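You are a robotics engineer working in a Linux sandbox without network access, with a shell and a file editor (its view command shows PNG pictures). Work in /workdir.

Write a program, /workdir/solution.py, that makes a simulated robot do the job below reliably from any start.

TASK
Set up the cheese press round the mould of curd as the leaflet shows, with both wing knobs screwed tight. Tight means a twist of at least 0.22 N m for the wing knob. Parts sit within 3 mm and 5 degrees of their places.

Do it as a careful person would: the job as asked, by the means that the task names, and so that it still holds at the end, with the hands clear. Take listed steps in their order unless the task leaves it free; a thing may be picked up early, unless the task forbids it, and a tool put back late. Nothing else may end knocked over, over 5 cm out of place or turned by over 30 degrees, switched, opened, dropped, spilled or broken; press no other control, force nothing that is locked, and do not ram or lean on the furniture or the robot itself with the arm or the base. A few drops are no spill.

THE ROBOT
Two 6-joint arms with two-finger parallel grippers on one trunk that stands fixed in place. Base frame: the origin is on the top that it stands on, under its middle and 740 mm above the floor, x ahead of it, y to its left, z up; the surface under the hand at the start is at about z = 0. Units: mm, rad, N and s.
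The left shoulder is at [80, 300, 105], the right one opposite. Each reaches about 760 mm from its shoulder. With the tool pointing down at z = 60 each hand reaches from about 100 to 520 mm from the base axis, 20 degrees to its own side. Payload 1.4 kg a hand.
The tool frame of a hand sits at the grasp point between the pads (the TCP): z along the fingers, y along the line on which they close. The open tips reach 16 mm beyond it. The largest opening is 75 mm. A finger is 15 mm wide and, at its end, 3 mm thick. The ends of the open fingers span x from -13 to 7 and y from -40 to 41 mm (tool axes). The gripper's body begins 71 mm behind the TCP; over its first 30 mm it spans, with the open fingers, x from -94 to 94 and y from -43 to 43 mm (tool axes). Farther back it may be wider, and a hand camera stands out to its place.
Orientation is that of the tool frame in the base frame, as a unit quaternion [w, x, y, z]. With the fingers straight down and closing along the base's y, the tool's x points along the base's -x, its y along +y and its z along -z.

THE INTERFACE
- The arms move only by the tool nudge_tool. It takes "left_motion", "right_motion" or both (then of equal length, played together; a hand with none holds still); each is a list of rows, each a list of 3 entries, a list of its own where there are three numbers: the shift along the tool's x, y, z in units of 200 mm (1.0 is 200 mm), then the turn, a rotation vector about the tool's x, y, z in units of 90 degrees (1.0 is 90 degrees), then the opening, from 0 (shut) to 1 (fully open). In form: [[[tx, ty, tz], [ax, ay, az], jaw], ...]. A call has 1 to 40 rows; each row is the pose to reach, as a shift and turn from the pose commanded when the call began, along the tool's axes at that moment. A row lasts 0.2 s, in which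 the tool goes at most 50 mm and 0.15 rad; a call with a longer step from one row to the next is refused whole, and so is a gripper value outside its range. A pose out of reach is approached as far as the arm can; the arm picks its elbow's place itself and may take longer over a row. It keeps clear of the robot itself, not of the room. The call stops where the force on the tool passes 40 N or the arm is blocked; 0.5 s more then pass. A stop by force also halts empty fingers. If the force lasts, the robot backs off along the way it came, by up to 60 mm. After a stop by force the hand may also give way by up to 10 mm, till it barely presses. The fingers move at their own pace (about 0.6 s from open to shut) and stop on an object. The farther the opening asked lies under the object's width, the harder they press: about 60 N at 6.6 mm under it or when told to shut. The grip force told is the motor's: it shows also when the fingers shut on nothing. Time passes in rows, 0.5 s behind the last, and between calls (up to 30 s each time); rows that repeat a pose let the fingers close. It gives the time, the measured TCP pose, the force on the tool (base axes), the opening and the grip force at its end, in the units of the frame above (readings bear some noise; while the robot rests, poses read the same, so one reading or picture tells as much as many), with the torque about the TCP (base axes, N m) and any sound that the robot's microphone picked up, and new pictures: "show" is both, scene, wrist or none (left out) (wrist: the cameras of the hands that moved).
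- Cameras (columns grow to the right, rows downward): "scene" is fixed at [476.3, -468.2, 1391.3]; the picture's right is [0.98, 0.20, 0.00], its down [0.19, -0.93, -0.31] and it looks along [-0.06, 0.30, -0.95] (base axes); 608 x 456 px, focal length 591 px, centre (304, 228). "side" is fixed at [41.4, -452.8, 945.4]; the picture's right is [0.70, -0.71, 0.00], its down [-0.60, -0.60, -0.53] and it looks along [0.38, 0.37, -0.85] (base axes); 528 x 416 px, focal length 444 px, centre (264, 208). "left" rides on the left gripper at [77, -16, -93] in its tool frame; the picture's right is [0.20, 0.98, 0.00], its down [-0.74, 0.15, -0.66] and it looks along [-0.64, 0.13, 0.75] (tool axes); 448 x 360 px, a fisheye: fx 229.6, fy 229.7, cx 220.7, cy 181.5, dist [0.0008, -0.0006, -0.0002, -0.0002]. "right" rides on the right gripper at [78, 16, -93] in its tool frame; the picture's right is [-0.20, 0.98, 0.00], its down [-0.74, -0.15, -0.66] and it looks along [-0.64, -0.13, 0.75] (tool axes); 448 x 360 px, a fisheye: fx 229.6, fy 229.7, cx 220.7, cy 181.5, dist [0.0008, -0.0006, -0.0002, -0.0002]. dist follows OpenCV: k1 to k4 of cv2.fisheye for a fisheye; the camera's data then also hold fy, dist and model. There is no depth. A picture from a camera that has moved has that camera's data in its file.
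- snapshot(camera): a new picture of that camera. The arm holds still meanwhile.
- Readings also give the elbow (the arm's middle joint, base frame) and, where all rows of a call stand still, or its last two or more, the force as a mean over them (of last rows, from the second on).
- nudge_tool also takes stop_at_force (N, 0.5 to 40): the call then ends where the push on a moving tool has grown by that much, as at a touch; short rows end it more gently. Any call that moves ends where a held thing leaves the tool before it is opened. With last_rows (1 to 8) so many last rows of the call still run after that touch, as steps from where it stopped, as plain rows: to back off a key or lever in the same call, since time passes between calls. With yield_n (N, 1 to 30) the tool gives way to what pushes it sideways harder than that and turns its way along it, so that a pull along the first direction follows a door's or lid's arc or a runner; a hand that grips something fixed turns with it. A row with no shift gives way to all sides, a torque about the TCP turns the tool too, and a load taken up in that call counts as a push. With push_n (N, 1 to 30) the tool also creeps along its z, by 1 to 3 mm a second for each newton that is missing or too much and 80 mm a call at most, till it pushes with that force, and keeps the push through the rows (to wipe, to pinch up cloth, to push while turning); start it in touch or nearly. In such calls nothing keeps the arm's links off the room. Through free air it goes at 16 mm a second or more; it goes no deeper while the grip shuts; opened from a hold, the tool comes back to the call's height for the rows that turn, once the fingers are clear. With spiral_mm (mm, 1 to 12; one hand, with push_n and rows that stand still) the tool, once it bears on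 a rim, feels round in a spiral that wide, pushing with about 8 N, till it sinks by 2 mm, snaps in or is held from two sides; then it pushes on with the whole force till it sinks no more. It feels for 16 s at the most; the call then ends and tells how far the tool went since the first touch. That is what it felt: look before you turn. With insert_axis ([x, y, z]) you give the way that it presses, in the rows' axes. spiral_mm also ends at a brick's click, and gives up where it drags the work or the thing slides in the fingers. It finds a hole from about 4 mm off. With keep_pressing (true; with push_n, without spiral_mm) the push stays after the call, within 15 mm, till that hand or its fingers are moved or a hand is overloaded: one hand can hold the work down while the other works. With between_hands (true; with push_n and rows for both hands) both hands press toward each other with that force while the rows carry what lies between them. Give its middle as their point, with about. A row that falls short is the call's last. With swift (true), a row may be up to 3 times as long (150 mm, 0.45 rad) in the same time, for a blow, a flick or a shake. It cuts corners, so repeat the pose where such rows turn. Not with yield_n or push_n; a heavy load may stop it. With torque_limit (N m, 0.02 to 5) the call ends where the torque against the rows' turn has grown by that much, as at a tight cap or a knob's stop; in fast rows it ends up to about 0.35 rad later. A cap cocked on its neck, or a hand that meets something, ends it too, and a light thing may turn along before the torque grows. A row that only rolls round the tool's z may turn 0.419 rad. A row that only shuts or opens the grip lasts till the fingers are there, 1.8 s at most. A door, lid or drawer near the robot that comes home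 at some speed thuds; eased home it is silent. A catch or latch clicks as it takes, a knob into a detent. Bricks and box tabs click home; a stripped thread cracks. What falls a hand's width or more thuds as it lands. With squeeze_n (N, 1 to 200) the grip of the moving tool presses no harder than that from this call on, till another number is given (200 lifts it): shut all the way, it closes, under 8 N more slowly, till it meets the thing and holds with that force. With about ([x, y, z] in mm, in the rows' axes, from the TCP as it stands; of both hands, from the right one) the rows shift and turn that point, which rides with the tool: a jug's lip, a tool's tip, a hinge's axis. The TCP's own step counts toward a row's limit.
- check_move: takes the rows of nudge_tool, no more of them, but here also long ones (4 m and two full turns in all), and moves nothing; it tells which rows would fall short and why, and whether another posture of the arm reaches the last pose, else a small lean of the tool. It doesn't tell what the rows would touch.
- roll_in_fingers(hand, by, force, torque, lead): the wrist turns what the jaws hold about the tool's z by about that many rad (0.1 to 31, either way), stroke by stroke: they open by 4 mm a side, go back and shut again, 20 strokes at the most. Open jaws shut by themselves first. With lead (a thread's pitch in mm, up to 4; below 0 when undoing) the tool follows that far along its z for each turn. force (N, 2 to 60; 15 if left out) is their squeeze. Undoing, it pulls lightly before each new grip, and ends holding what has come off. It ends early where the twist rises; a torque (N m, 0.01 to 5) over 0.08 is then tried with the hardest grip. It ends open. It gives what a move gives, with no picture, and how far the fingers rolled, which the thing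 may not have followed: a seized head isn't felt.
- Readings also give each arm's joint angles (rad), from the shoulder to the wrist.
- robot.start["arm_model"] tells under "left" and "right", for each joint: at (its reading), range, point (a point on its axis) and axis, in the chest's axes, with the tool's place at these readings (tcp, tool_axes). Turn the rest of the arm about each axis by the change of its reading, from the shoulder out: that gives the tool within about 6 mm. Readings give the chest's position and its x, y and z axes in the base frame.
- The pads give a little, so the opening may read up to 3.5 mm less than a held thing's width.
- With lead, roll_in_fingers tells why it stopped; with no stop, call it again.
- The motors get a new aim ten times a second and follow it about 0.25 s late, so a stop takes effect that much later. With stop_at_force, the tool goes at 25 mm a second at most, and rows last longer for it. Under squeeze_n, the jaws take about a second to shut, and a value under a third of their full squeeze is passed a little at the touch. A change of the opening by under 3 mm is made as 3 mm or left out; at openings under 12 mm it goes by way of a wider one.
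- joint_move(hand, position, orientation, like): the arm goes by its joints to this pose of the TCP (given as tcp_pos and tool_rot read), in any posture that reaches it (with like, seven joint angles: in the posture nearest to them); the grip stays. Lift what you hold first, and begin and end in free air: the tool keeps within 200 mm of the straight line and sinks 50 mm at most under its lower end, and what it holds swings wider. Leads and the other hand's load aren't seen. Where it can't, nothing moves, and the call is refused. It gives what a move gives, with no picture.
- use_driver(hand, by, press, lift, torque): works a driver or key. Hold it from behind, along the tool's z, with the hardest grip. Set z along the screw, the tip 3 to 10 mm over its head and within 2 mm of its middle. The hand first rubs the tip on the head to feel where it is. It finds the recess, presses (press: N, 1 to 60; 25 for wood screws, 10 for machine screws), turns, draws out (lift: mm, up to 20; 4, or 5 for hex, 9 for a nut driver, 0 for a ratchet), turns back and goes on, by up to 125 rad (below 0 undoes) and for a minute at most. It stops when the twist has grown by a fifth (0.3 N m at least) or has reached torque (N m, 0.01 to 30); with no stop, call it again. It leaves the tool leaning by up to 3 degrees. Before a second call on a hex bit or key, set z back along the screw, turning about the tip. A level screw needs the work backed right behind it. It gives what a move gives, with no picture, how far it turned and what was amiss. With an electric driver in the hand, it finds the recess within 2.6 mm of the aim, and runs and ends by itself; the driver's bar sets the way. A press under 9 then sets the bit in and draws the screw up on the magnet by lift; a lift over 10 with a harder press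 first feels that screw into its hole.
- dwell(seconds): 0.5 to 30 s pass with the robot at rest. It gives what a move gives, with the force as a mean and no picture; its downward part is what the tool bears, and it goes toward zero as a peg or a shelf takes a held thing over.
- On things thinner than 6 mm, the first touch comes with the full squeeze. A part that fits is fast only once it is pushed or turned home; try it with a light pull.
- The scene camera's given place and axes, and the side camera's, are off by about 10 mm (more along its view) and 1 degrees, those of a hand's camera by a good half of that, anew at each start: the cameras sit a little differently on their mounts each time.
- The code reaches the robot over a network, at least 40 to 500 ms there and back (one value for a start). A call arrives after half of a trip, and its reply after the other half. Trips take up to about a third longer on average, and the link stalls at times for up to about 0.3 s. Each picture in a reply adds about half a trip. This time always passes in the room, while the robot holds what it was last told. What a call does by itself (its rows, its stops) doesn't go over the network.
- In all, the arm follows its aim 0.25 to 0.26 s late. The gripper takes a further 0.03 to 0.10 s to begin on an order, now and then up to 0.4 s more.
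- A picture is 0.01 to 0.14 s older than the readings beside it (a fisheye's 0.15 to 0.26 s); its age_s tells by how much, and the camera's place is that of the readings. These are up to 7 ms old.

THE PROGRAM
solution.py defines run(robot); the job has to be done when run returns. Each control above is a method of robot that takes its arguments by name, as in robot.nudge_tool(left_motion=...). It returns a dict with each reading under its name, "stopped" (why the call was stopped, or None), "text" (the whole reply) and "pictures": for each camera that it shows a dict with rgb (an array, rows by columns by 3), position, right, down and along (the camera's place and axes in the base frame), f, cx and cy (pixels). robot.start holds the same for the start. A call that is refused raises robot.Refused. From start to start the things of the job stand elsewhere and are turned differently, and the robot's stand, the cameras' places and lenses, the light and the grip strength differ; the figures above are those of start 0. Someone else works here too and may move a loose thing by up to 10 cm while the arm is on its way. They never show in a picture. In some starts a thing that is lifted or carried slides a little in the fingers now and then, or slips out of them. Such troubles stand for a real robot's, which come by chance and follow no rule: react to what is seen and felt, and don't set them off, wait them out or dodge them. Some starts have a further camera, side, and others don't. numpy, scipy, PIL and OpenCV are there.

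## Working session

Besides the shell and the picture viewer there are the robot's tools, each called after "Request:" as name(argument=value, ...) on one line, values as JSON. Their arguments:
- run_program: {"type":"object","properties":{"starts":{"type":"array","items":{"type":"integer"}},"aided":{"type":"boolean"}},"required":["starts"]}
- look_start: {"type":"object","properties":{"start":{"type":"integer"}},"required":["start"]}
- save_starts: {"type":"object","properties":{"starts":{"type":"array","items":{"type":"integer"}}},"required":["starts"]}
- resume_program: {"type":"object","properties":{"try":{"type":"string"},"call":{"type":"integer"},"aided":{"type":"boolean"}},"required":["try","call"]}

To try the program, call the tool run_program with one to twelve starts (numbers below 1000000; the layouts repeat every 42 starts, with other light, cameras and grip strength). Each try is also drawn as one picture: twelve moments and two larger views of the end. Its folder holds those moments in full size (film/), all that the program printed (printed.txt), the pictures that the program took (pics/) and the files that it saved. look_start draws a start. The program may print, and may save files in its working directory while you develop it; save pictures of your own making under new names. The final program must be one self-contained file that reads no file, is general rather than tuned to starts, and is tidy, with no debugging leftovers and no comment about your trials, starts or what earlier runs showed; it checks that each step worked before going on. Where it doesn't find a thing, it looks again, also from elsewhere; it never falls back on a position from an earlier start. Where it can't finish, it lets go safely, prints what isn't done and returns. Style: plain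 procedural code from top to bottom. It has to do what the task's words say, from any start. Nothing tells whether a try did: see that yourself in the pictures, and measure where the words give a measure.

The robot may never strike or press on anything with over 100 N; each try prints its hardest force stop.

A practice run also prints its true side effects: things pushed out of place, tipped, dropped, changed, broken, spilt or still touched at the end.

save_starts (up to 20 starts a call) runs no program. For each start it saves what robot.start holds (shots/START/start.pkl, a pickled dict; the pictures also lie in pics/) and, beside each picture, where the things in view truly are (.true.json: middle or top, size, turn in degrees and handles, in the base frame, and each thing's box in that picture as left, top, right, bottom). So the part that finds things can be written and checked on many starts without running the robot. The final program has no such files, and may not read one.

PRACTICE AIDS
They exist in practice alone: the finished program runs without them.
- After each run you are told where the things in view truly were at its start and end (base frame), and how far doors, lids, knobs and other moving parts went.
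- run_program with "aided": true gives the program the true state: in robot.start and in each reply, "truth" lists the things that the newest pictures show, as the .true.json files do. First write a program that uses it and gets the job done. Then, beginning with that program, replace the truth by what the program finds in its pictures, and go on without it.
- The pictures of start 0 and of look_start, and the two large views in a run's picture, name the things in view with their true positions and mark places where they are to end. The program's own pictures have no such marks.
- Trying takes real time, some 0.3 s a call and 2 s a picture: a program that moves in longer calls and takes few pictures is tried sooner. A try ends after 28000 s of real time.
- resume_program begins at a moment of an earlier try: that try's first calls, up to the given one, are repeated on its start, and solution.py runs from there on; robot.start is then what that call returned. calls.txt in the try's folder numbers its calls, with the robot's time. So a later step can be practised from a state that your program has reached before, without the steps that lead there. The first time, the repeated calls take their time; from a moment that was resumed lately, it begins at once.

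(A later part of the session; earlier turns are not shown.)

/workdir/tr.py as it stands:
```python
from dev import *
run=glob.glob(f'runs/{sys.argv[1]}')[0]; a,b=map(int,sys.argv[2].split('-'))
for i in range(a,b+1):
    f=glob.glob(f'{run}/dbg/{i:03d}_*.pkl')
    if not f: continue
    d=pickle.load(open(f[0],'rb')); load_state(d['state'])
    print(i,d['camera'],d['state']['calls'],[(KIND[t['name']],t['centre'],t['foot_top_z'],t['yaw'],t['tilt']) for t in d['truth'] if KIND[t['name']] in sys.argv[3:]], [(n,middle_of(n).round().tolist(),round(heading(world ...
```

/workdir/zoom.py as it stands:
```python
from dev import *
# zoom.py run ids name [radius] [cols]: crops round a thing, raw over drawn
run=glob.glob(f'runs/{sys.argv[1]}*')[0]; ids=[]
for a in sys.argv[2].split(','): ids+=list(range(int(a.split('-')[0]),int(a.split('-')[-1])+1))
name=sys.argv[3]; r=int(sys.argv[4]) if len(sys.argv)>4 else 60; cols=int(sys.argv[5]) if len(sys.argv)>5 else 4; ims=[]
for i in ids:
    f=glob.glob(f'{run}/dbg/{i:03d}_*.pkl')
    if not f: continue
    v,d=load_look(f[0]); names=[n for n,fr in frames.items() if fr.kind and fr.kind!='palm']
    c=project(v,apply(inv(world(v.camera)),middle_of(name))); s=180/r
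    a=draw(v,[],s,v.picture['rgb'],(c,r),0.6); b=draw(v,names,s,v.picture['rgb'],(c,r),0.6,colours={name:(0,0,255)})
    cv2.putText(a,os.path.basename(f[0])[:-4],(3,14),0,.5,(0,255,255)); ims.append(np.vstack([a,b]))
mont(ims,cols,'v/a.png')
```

```bash
cd /workdir; cat src/g_rest.py
```

```text
# ---------------------------------------------------------------- how the things may lie

ROUND = ("mould", "follower", "block", "spring", "washer", "pin")
TWO_ENDED = ("base", "wooden_bar", "metal_bar")
LEVELS = dict(wooden_bar=(0, 14), metal_bar=(14, 0), spring=(0, 9.7, 30), washer=(20, 9.7, 0, 30), pin=(9.7, 0, 30), knob=(0, 9.7, 30))


def kind_of(name):
    return name.split()[0]


def resting(kind, R):
    """The pose of a part that lies on the top turned so, with its middle over the origin."""
    shape = MODELS[kind]
    return pose(R, (*-(R @ shape.middle)[:2] * (abs(R[2, 2]) < 0.9), -(shape.corners @ R[2]).min()))


RESTING = {kind: [resting(kind, np.eye(3))] for kind in MODELS}
for lying in ("spring", "pin", "knob"):
    RESTING[lying].append(resting(lying, rx(np.pi / 2)))


def middle_of(name):
    return apply(world(name), MODELS[kind_of(name)].middle)


def spins(name):
    """Whether a thing looks the same however it is turned round the upright."""
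    return kind_of(name) in ROUND and abs(world(name)[2, 2]) > 0.9


# ---------------------------------------------------------------- finding things anywhere in a picture
# Each way that a thing may lie gives a stencil of level edges and coloured spots, which is slid and turned over a plan of the top.

WOOD, WHITE = (0.28, -0.12, -0.06, 0.2, 0.14, 0.07), (0.63, -0.68, -0.27, 0.27, 0.13, 0.06)
COLOURS = dict(  # brightness, red over blue and red over green, in logarithms and against the top's; then their spreads
    top=(0, 0, 0, 0.25, 0.11, 0.055), base=WOOD, board=WOOD, block=WOOD, follower=WHITE, metal_bar=WHITE, washer=WHITE,
    dish=(0.3, -0.72, -0.28, 0.4, 0.2, 0.08), mould=(0.3, -0.53, -0.22, 0.4, 0.15, 0.06), leaflet=(0.47, -0.52, -0.21, 0.25, 0.1, 0.05),
    pin=(-0.36, 0.42, 0.76, 0.35, 0.4, 0.3), spring=(-0.2, -1.5, -0.6, 0.35, 0.4, 0.25), knob=(-1.05, -0.6, -0.2, 0.35, 0.3, 0.13))
LIKELY = dict(base=0.4, board=0.33, pin=0.35, block=0.52, washer=0.55, metal_bar=0.55)


def plan_of(view):
    """A grid over the part of the top that a view shows well, and the picture's colours against the top's."""
    if view.plan is None:
        camera, low, high, cell = world(view.camera), np.array([-30.0, -760]), np.array([760.0, 760]), 3.0
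        if view.fisheye:
            middle = (camera[:3, 3] + 0.55 * camera[2, 3] * camera[:3, 2])[:2]
            low, high, cell = np.maximum(low, middle - 380), np.minimum(high, middle + 380), 2.2
        grid = np.stack(np.meshgrid(*(np.arange(a, max(b, a + 9), cell) for a, b in zip(low, high)), [0.0], indexing="ij"), -1)[:, :, 0]
        logs = np.log(np.maximum(view.rgb, 0) + 8)
        colours = np.dstack([logs.mean(2), logs[..., 0] - logs[..., 2], logs[..., 0] - logs[..., 1]])
        pixels = project(view, apply(inv(camera), grid[::6, ::6]))
        top = colours[tuple(pixels[in_picture(view, pixels)].astype(int).T[::-1])]
        top = top[(np.abs(top[:, 1:] - (0.72, 0.3)) < (0.3, 0.13)).all(1)]
        view.plan = Record(grid=grid.astype(np.float32), cell=cell, back=inv(camera).astype(np.float32), layers={},
                           colours=colours - (np.median(top, 0) if len(top) > 50 else (4.68, 0.72, 0.3)))
    return view.plan


def colour_map(view, kind):
    """For each pixel the chance that it has the colour of a kind of thing. The wooden bar is told by its redder hue."""
    plan = plan_of(view)
    if kind not in plan.layers:
        if kind == "wooden_bar":
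            chance = expit((plan.colours @ (0.029, -0.374, 1) - 0.035) / 0.008) * expit((plan.colours[..., 1] + 0.65) / 0.05)
        else:
            mine, top = (np.exp(-0.5 * norm((plan.colours - COLOURS[k][:3]) / COLOURS[k][3:]) ** 2) for k in (kind, "top"))
            chance = mine / (mine + top + 0.03)
        plan.layers[kind] = chance.astype(np.float32)
    return plan.layers[kind]


def plan_layer(view, level, feature):
    """How much the plan, raised to a height, shows of a kind's colour or of edges in one of twelve headings."""
    plan = plan_of(view)
    if level not in plan.layers:
        local = apply(plan.back, plan.grid + np.float32([0, 0, level]))
        pixels = project(view, local).astype(np.float32)
        slopes = [np.gradient(pixels, axis=axis) for axis in (0, 1)]
        plan.layers[level] = np.where(in_picture(view, pixels)[..., None] & (local[..., 2:] > 0), pixels, -9), slopes
    if (level, feature) not in plan.layers:
        pixels, (along_x, along_y) = plan.layers[level]
        if feature in MODELS:
            layer = cv2.remap(colour_map(view, feature), pixels, None, cv2.INTER_LINEAR)
        else:
            tangent = along_x * np.float32(np.cos(feature * np.pi / 12)) + along_y * np.float32(np.sin(feature * np.pi / 12))
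            layer = cv2.dilate(map_values(view, pixels, tangent[..., ::-1] * np.float32([1, -1])), np.ones((2, 2)))
        plan.layers[level, feature] = np.pad(np.clip(60 * layer, -100, 100).astype(np.int8), 120)
    return plan.layers[level, feature]


def coloured_solids(kind):
    return MODELS[kind].solids[dict(base=slice(0, 1), dish=slice(0, 2), pin=slice(1, 2)).get(kind, slice(None))]


def upper_spots(kind, T):
    """Points spread over the coloured upper side of a thing that lies at the pose T."""
    solids = coloured_solids(kind)
    corners = apply(T, np.vstack([solid.corners for solid in solids]))
    low, high = corners.min(0), corners.max(0)
    axes = [np.linspace(a, b, 12)[1:-1] for a, b in zip(low[:2], high[:2])] + [np.arange(high[2], low[2], -1.5)]
    columns = np.stack(np.meshgrid(*axes, indexing="ij"), -1).reshape(100, -1, 3)
    inside = np.min([solid_distance(solid, apply(inv(T), columns)) for solid in solids], 0) < -1
    return columns[np.arange(100), inside.argmax(1)][inside.any(1)]


def stencil(kind, T):
    """The level edges, as points and headings, and the coloured spots that a thing at the pose T shows from above."""
    eye = apply(inv(T), 3000 * UP)
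    points, directions, weights = model_edges(kind, eye, 1.0, 0)
    keep = (np.abs(directions @ T[2, :3]) < 0.3) & (weights > 0.4)
    for solid in MODELS[kind].solids:
        keep &= length_inside(solid, eye, points) < 1.5
    keep = np.flatnonzero(keep)[np.linspace(0, keep.sum() - 1, 70).astype(int)]
    spots = upper_spots(kind, T)
    return apply(T, points[keep]), heading((directions[keep] @ T[:3, :3].T).T), spots[np.linspace(0, len(spots) - 1, 25).astype(int)]


def ways_to_lie(kind):
    """The poses in which a kind of thing is sought, the usual one first."""
    ways = [shift(0, 0, level) @ T for T in RESTING[kind] for level in LEVELS.get(kind, (0,))[:3 if kind == "washer" else 1 + kind.endswith("bar")]]
    others = dict(knob=[rx(np.pi)], wooden_bar=[rx(-30 * DEG), rx(30 * DEG)]).get(kind, [])
    return (ways[::-1] if kind == "knob" else ways) + [resting(kind, R) for R in others]


def sightings(view, kind):
    """Where a kind of thing may be in a view, the likeliest first, as score, how usual it is to lie so, and pose."""
    plan, found = plan_of(view), []
    rows, columns = plan.grid.shape[:2]
    for way, T in enumerate(ways_to_lie(kind)):
        points, headings, spots = stencil(kind, T)
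        period = 0 if kind in (*ROUND, "dish") and abs(T[2, 2]) > 0.9 else np.pi if kind in TWO_ENDED or kind == "spring" else 2 * np.pi
        reach = min(norm(points[:, :2]).max(), 120)
        yaws = np.linspace(0, period, int(period * reach / (2.5 * plan.cell)) + 1, endpoint=False)
        if kind == "leaflet":
            yaws = yaws[np.abs(wrap(yaws + np.pi / 2)) < 35 * DEG]
        best, best_yaw = np.full((rows, columns), -999, np.int16), np.zeros((rows, columns))
        for yaw in yaws:
            features = [*np.round((headings + yaw) * 12 / np.pi).astype(int) % 12] + [kind] * len(spots)
            score = np.zeros((rows, columns), np.int16)
            for (x, y, z), feature in zip(np.vstack([points, spots]) @ rz(yaw).T, features):
                step = 4 if z < 90 and kind != "leaflet" else 24
                i, j = round(x / plan.cell) + 120, round(y / plan.cell) + 120
                score += plan_layer(view, step * round(z / step), feature)[i:i + rows, j:j + columns]
            best_yaw[score > best] = yaw
            best = np.maximum(best, score)
        for _ in range(12):
            at = np.unravel_index(best.argmax(), best.shape)
            found.append((best[at] / 60 / len(features), 1 if way == 0 else 0.7 if kind == "pin" else 0.88, shift(*plan.grid[at]) @ pose(rz(best_yaw[at])) @ T))
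            best[norm(plan.grid - plan.grid[at]) < min(MODELS[kind].radius, 30)] = -999
    return sorted(found, key=lambda item: -item[0] * item[1] ** 0.5)


def colour_fit(view, name):
    """How well a thing's colour fills its outline and ends there, with wood round it; and how much of it is in sight."""
    kind, T, camera = kind_of(name), world(name), world(view.camera)
    eye, solids, height = camera[:3, 3], coloured_solids(kind), np.median(upper_spots(kind, T)[:, 2])
    rays = apply(T, np.vstack([solid.corners for solid in solids])) - eye
    if rays[:, 2].max() > -20:
        return 0.0, 0.0
    shadow = eye + rays * (height - eye[2]) / rays[:, 2:]
    pixel = norm(shadow.mean(0) - eye) / view.f
    steps = np.linspace(-1, 1, 48) * (0.6 * np.ptp(shadow, axis=0).max() + 5 * pixel)
    points = np.stack(np.meshgrid(steps, steps, [0.0]), -1).reshape(-1, 3) + (shadow.min(0) + shadow.max(0)) / 2
    floor = apply(inv(T), eye + (points - eye) * eye[2] / (eye[2] - height))
    inside = np.any([length_inside(solid, apply(inv(T), eye), floor) > 0 for solid in solids], 0)
    away = cv2.distanceTransform(np.uint8(~inside).reshape(48, 48), cv2.DIST_L2, 3).ravel() - 2 * pixel / (steps[1] - steps[0])
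    pixels = project(view, apply(inv(camera), points))
    clear = in_picture(view, pixels) & ~hidden(eye, points, [name])
    within, around = (tuple(pixels[clear & part].round().astype(int).T[::-1]) for part in (inside, (away > 0.5) & (away < 5)))
    if min(len(within[0]), len(around[0])) < 10:
        return 0.0, 0.0
    own, wood = colour_map(view, kind), np.abs(plan_of(view).colours[around][:, 1:] - (-0.08, -0.03)) < (0.35, 0.16)
    contrast = (own[within].mean() - 0.8 * own[around].mean()) / dict(base=0.4, board=0.4, block=0.4, leaflet=0.4, wooden_bar=0.85).get(kind, 0.7)
    view.last = (own[within].mean(), own[around].mean(), wood.all(1).mean(), clear[inside].mean())  #D
    return min(contrast, 1.1) * min(wood.all(1).mean() / (0.3 if kind == "leaflet" else 0.55), 1), clear[inside].mean()


def is_free(view, name):
    """Whether a thing stands clear of the robot's feet and of the other things, and isn't its twin seen once more."""
    eye, points = world(view.camera)[:3, 3], upper_spots(kind_of(name), world(name)) - UP
    taken = np.any([solid_distance(solid, points) < 0 for solid in FIXTURES], 0)
    for other in set(things()) - {name}:
        back, twin = inv(world(other)), kind_of(other) == kind_of(name)
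        for solid in MODELS[kind_of(other)].solids:
            taken |= length_inside(solid, apply(back, eye), apply(back, 2 * points - eye)) > 0 if twin else solid_distance(solid, apply(back, points)) < 0
    return taken.mean() < 0.25


def may_lean(name):
    """Allows for a bar lying aslant, and for a knob on its side having rolled on to a wing tip."""
    turns_of, on_edge = frames[name].block[3:], abs(world(name)[2, 1]) > 0.2
    if name.endswith("bar"):
        belief.cov[turns_of, turns_of] += np.radians([2.0 * on_edge, 1.5, 0]) ** 2
    elif kind_of(name) == "knob":
        belief.cov[turns_of, turns_of] += np.radians([0, 0, 7.0 * on_edge]) ** 2


def suppose(name, T):
    """Takes a thing to lie somewhere near the pose T."""
    put(name, T, (40, 5 if kind_of(name) in LEVELS else 0.3, 0, 0), None, kind_of(name))
    loosen(name, 0, 0, 0, 0 if spins(name) else 0.2)
    if name.endswith("bar"):
        may_lean(name)


def forget(name):
    put(name, np.eye(4), (0, 0, 0, 0))
    frames[name].witnesses.clear()


def try_pose(view, name, T):
    """Pulls a thing from the pose T on to the view's edges, with all else held still, and rates the fit."""
    cov, belief.cov = belief.cov, np.zeros_like(belief.cov)
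    suppose(name, T)
    rating = 0.0
    if is_free(view, name) and min(colour_fit(view, name)) > 0.25:
        refine([outline(view, name)])
        colour, in_sight = colour_fit(view, name)
        rating = agreement(outline(view, name)) * colour * min(1, 0.5 + 0.7 * in_sight)
    belief.cov = cov
    return rating


def discover(view, names):
    """Seeks these missing things all over a view, and takes those that fit well."""
    offers = []
    for kind, name in {kind_of(name): name for name in names}.items():
        tried = 0
        for score, usual, T in sightings(view, kind):
            if score > 0.2 and tried < 14:
                rating = try_pose(view, name, T)
                tried += rating > 0
                offers.append((rating * usual * MODELS[kind].radius ** 0.1, rating, kind, world(name)))
        forget(name)
    view.offers = offers  #D
    for _, rating, kind, T in sorted(offers, key=lambda offer: -offer[0]):
        name = next((name for name in names if kind_of(name) == kind and name not in things()), None)
        if name and rating > 0.8 * LIKELY.get(kind, 0.45):
            if try_pose(view, name, T) > LIKELY.get(kind, 0.45):
                suppose(name, world(name))
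                frames[name].witnesses.add(view.witness)
            else:
                forget(name)
    refine([outline(view, name) for name in names if name in things()], reaches=(1.0, 0.8, 0.8))
```

```bash
cd /workdir; W=170 ./lg 049_start28 '= fit washer 1' | grep -v "search" | sed -n '1,62p' | cut -c1-150
```

```text
[605 ===== fit washer 1 checkpoint 605 cpu 131 wall 1462 MB 320
[605 plan washer 1 left cost 2.24 tilt 50 [-10.16 0. 8.08] None
[609 look 266 left 5 {'washer 1': 0.28}
[609 SETBACK the washer 1 isn't where it was 
[610 look 267 scene 9 {'base': 0.63}
[611 look 268 side 9 {'base': 0.68}
[612 look 269 scene 10 {'washer 1': 0.91}
[613 look 271 side 9 {'washer 1': 0.78}
[614 look 273 left 5 {'washer 1': 0.27}
[617 look 277 scene 10 {'washer 1': 0.91}
[618 look 279 side 9 {'washer 1': 0.77}
[618 plan washer 1 left cost 2.08 tilt 50 [-10.16 0. 8.08] None
[620 look 281 left 9 {'washer 1': 0.4}
[622 look 282 left 9 {'washer 1': 0.35}
[627 closed washer 1 24.5 [ 2.06 -0.44 1.11]
[629 look 283 left 9 {'washer 1': 0.45}
[629 place washer 1 cost 6.84 drop 12
[631 look 284 left 5 {'washer 1': 0.48}
[633 look 285 left 6 {'washer 1': 0.46}
[636 lined up 1.6 [[-0.3, 0.1, 10.2]]
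[636 belief - truth [4. 2. 7.]
[640 sunk [[1.9, -0.4, 4]] [2.8, -2, 3.7]
[641 sunk [[0.4, 0.2, 3.8]] [2.7, -0.8, 4.1]
[642 sunk [[-1.5, 0.2, 3.6]] [-0.4, 0.2, 1.2]
[643 sunk [[-0.8, -1.4, 3.4]] [0.4, 1, 2.2]
[644 sunk [[-3.4, -1.3, 2.8]] [-1.3, 1, 1.5]
[648 look 286 right 4 {}
[649 look 287 left 6 {'washer 1': 0.13}
[652 lined up 3.1 [[-0.5, -0.3, 6.8]]
[652 belief - truth [5. 4. 5.]
[653 look 288 right 4 {}
[654 look 289 left 6 {'washer 1': 0.14}
[657 lined up 0.7 [[0.4, -0.6, 7.5]]
[657 belief - truth [5. 3. 9.]
[661 sunk [[1, -0, 6.4]] [1.5, -1.1, 2.8]
[662 sunk [[1, 0.1, 6]] [0, -0.5, 3.1]
[663 sunk [[1.3, -0, 6]] [2.3, -1.5, 4.8]
[664 sunk [[0.7, -0.6, 5.9]] [-0.1, 0.7, 1.9]
[665 sunk [[-0.6, -1.6, 5.7]] [-0.2, 1, 2.8]
[668 look 290 right 4 {}
[669 look 291 left 6 {'washer 1': 0.14}
[672 lined up 2.1 [[0.7, -1, 6]]
[672 belief - truth [5. 4. 6.]
[676 sunk [[0.8, -0.6, 6.3]] [2.6, -2.9, 4]
[677 sunk [[0.8, -0.7, 6]] [2.5, -2, 3.7]
[678 sunk [[0.6, -0.9, 6]] [1.6, -1.6, 2.2]
[679 sunk [[-3.3, 0.2, 5.1]] [-0.7, -0.6, 1.1]
[680 sunk [[-5.3, 0, 4.2]] [-1.9, 0.2, 2]
[683 look 292 right 4 {}
[684 look 293 left 6 {'washer 1': 0.46}
[687 lined up 3 [[-0.2, 0.7, 6.4]]
[687 belief - truth [9. 3. 8.]
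[688 look 294 right 4 {}
[689 look 295 left 5 {'washer 1': 0.45}
[692 lined up 1.3 [[0.1, 0.4, 6.3]]
[692 belief - truth [6. 3. 7.]
[696 sunk [[2.1, 0.8, 5]] [1.7, -2.1, 4]
[697 sunk [[2.7, 2.1, 4.7]] [2.2, -0.7, 5.2]
[698 sunk [[2.8, 1.4, 4.5]] [1.8, -0.5, 5.6]
[699 sunk [[2.6, 0.6, 4.6]] [0.3, -0.4, 0.7]
[700 sunk [[1, -1, 4.4]] [-1.6, 0.4, 2.3]
[701 SETBACK the washer 1 doesn't go in 
```

```bash
cd /workdir; ./py zoom.py 049_start28 266,282,283,285,287,288 "washer 1" 50 6; ./py tr.py 049_start28 281-289 washer base| cut -c1-330
```

```text
281 left camera 620 [('base', [479.0, 194.0, 112.0], [0.0, 224.0], 20.0, 0), ('washer', [422.0, 483.0, 23.0], [20.0, 25.0], -76.0, 0), ('washer', [432.0, 436.0, 26.0], [15.0, 37.0], -77.0, 28)] [('base', [479.0, 191.0, 113.0], 21, 0), ('washer 1', [430.0, 433.0, 25.0], -30, 0), ('washer 2', [420.0, 479.0, 22.0], 0, 0)]
282 left camera 622 [('base', [479.0, 194.0, 112.0], [0.0, 224.0], 20.0, 0), ('washer', [422.0, 483.0, 23.0], [20.0, 25.0], -76.0, 0), ('washer', [432.0, 436.0, 26.0], [15.0, 37.0], -77.0, 28)] [('base', [479.0, 191.0, 113.0], 21, 0), ('washer 1', [435.0, 430.0, 23.0], -30, 0), ('washer 2', [420.0, 479.0, 22.0], 0, 0)]
283 left camera 629 [('base', [479.0, 194.0, 112.0], [0.0, 224.0], 20.0, 0), ('washer', [422.0, 483.0, 23.0], [20.0, 25.0], -76.0, 0), ('washer', [432.0, 434.0, 56.0], [45.0, 67.0], -70.0, 30)] [('base', [479.0, 191.0, 113.0], 21, 0), ('washer 1', [434.0, 428.0, 60.0], -30, 4), ('washer 2', [420.0, 479.0, 22.0], 0, 0)]
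284 left camera 631 [('base', [479.0, 194.0, 112.0], [0.0, 224.0], 20.0, 0), ('washer', [422.0, 483.0, 23.0], [20.0, 25.0], -76.0, 0), ('washer', [565.0, 225.0, 236.0], [223.0, 249.0], -7.0, 38)] [('base', [479.0, 191.0, 113.0], 21, 0), ('washer 1', [569.0, 224.0, 241.0], 36, 12), ('washer 2', [420.0, 479.0, 22.0], 0, 0)]
285 left camera 633 [('base', [479.0, 194.0, 112.0], [0.0, 224.0], 20.0, 0), ('washer', [422.0, 483.0, 23.0], [20.0, 25.0], -76.0, 0), ('washer', [563.0, 226.0, 228.0], [215.0, 241.0], -7.0, 38)] [('base', [479.0, 191.0, 113.0], 21, 0), ('washer 1', [568.0, 225.0, 233.0], 36, 12), ('washer 2', [420.0, 479.0, 22.0], 0, 0)]
286 right camera 648 [('base', [479.0, 194.0, 112.0], [0.0, 224.0], 20.0, 0), ('washer', [422.0, 483.0, 23.0], [20.0, 25.0], -76.0, 0), ('washer', [562.0, 224.0, 227.0], [214.0, 240.0], -7.0, 38)] [('base', [479.0, 192.0, 113.0], 21, 0), ('washer 1', [568.0, 225.0, 233.0], 36, 12), ('washer 2', [420.0, 479.0, 22.0], 0, 0)]
287 left camera 649 [('base', [479.0, 194.0, 112.0], [0.0, 224.0], 20.0, 0), ('washer', [422.0, 483.0, 23.0], [20.0, 25.0], -76.0, 0), ('washer', [562.0, 224.0, 227.0], [214.0, 240.0], -7.0, 38)] [('base', [480.0, 192.0, 113.0], 21, 0), ('washer 1', [567.0, 223.0, 233.0], 36, 12), ('washer 2', [420.0, 479.0, 22.0], 0, 0)]
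288 right camera 653 [('base', [479.0, 194.0, 112.0], [0.0, 224.0], 20.0, 0), ('washer', [422.0, 483.0, 23.0], [20.0, 25.0], -76.0, 0), ('washer', [563.0, 225.0, 223.0], [210.0, 237.0], -6.0, 39)] [('base', [480.0, 192.0, 113.0], 21, 0), ('washer 1', [568.0, 225.0, 230.0], 36, 12), ('washer 2', [420.0, 479.0, 22.0], 0, 0)]
289 left camera 654 [('base', [479.0, 194.0, 112.0], [0.0, 224.0], 20.0, 0), ('washer', [422.0, 483.0, 23.0], [20.0, 25.0], -76.0, 0), ('washer', [563.0, 225.0, 223.0], [210.0, 237.0], -6.0, 39)] [('base', [480.0, 191.0, 113.0], 21, 0), ('washer 1', [568.0, 225.0, 230.0], 36, 12), ('washer 2', [420.0, 479.0, 22.0], 0, 0)]
```

View /workdir/v/a.png

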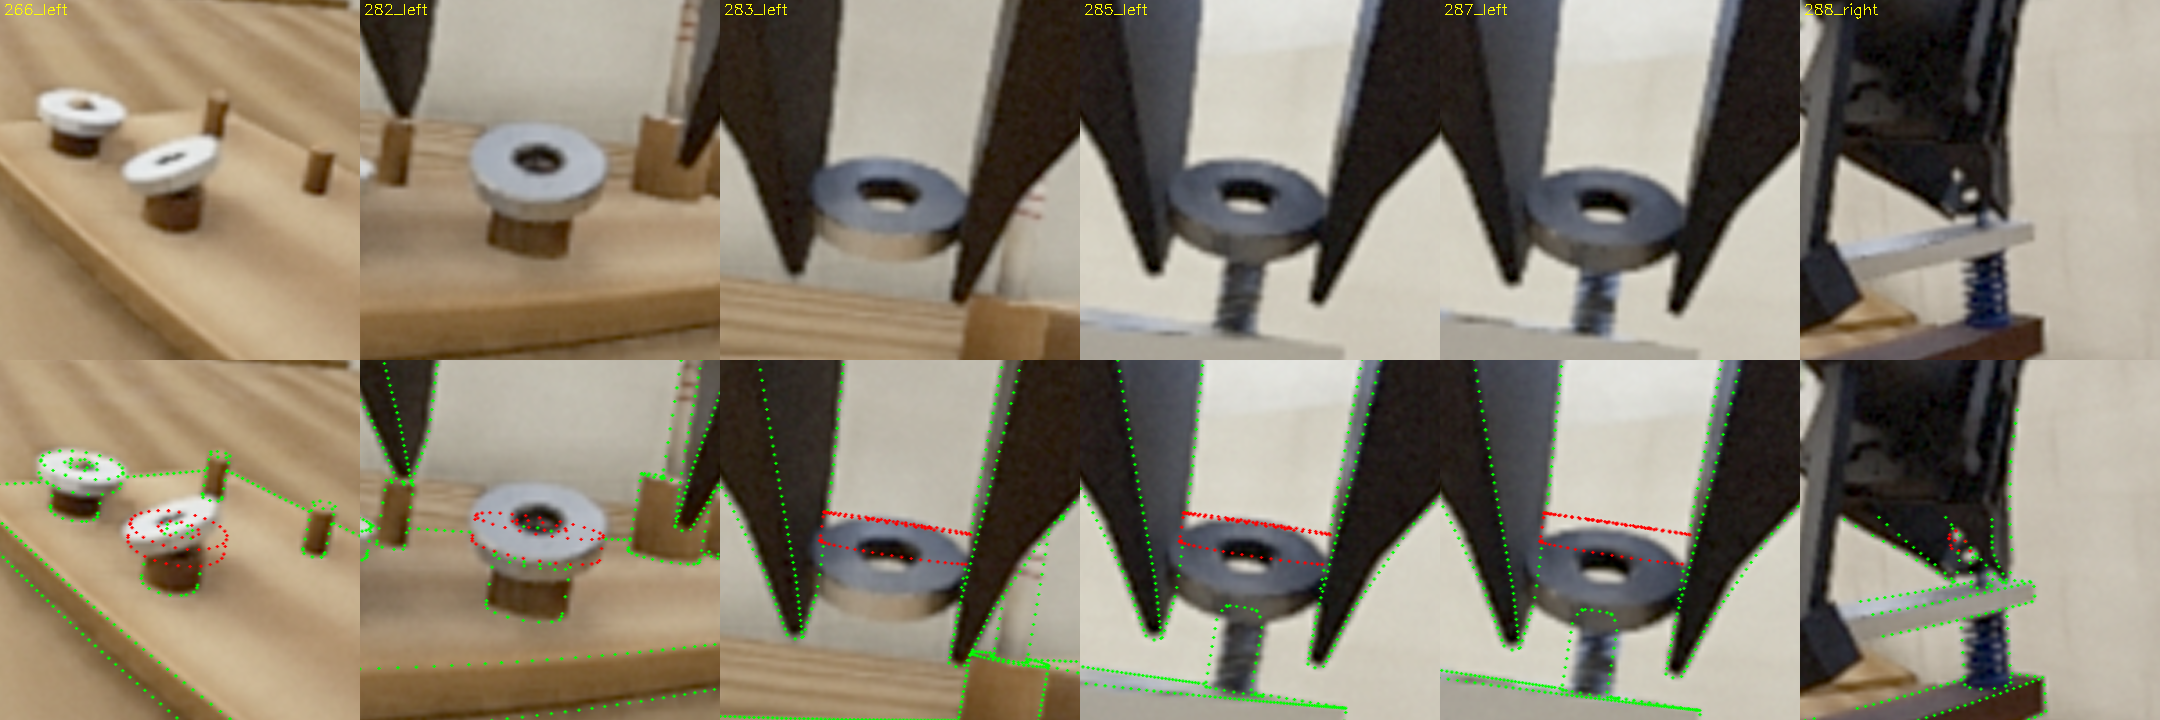

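```bash
cd /workdir; W=170 ./lg 049_start9 | grep -a "survey\|forgot\|search" | sed -n '1,45p' | cut -c1-230; W=170 ./lg 049_start9 '= fit washer 1' | grep -v search | sed -n '1,30p'
```

```text
[1 search scene unsure ['base', 'board', 'dish', 'mould', 'follower', 'wooden_bar', 'spring 1', 'metal_bar', 'washer 1', 'knob 1', 'pin'] missing ['block', 'spring 2', 'w
[2 search side unsure ['follower', 'block', 'knob 2'] missing ['spring 2', 'washer 2']
[3 search left unsure ['follower', 'block', 'spring 2', 'knob 2'] missing ['washer 2']
[4 search right unsure ['spring 2', 'knob 2'] missing ['washer 2']
[7 forgot knob 2 0.2 0.46 1
[7 search scene unsure ['knob 2'] missing ['washer 2']
[8 search side unsure ['knob 2'] missing ['washer 2']
[10 search left unsure [] missing ['washer 2']
[12 search left unsure [] missing ['washer 2']
[14 search left unsure [] missing ['washer 2']
[17 search right unsure [] missing ['washer 2']
[20 search left unsure [] missing ['washer 2']
[23 search right unsure [] missing ['washer 2']
[27 search left unsure [] missing ['washer 2']
[29 search left unsure [] missing ['washer 2']
[33 search right unsure [] missing ['washer 2']
[36 search left unsure [] missing ['washer 2']
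[39 search right unsure [] missing ['washer 2']
[43 search left unsure [] missing ['washer 2']
[45 search left unsure [] missing ['washer 2']
[48 search right unsure [] missing ['washer 2']
[51 search left unsure [] missing ['washer 2']
[54 search right unsure [] missing ['washer 2']
[54 survey {'base': 10, 'leaflet': 10, 'board': 11, 'dish': 15, 'mould': 9, 'follower': 9, 'block': 8, 'wooden_bar': 10, 'spring 1': 11, 'spring 2': 12, 'metal_bar': 10, 
[391 search scene unsure [] missing ['washer 2']
[392 search side unsure [] missing ['washer 2']
[393 search left unsure [] missing ['washer 2']
[394 search right unsure [] missing ['washer 2']
[396 search scene unsure [] missing ['washer 2']
[397 search side unsure [] missing ['washer 2']
[399 search left unsure [] missing ['washer 2']
[401 search left unsure [] missing ['washer 2']
[404 search right unsure [] missing ['washer 2']
[407 search left unsure [] missing ['washer 2']
[410 search right unsure [] missing ['washer 2']
[414 search left unsure [] missing ['washer 2']
[417 search left unsure [] missing ['washer 2']
[420 search right unsure [] missing ['washer 2']
[423 search left unsure [] missing ['washer 2']
[426 search right unsure [] missing ['washer 2']
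[429 search left unsure [] missing ['washer 2']
[431 search left unsure [] missing ['washer 2']
[434 search right unsure [] missing ['washer 2']
[437 search left unsure [] missing ['washer 2']
[440 search right unsure [] missing ['washer 2']
[360 ===== fit washer 1 checkpoint 360 cpu 75 wall 904 MB 319
[360 plan washer 1 left cost 1.79 tilt 35 [-8.32 0. 10.52] None
[363 look 115 left 7 {'washer 1': 0.74}
[365 look 116 left 4 {'washer 1': 0.75}
[370 closed washer 1 24.8 [-0.92 0.78 0.11]
[372 look 117 left 4 {'washer 1': 0.78}
[372 place washer 1 cost 1.05 drop 12
[374 look 118 left 10 {'washer 1': 0.59}
[376 look 119 left 10 {'base': 0.6, 'washer 1': 0.59}
[379 lined up 1.1 [[0.3, -0.1, 5.5]]
[379 belief - truth [ 0. 1. -2.]
[383 sunk [[0.3, -0.2, -8]] [2.1, -1.4, 0.5]
[384 seated [ 0.04 -0.14 12.31] [-3, 0.8, -2.5]
[388 look 120 left 9 {'washer 1': 0.53}
[388 placed washer 1 seen [0.53] [ 95.18 0.23 209.28] high 0.3 lean 0.4
[388 misfit 0 0.3 0.4 0
[388 misfit 0 0.3 0.4 0
[388 truth base [434, 61, 112] [0, 224] -87 0
[388 truth washer [428, 155, 210] [208, 213] -113 0
[388 mine [418.66 160.41 206.6 ] -26.1 base [425.13 65.45 -2.38] 93.8
[388 ===== fit washer 2 checkpoint 388 cpu 77 wall 958 MB 319
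[388 SETBACK the washer 2 isn't found 
[389 look 121 scene 9 {'base': 0.71}
[390 look 122 side 9 {'base': 0.51}
[391 look 123 scene 9 {}
[392 look 125 side 9 {}
[393 look 127 left 9 {}
[396 look 131 scene 9 {}
[397 look 133 side 9 {}
[399 look 135 left 9 {}
```

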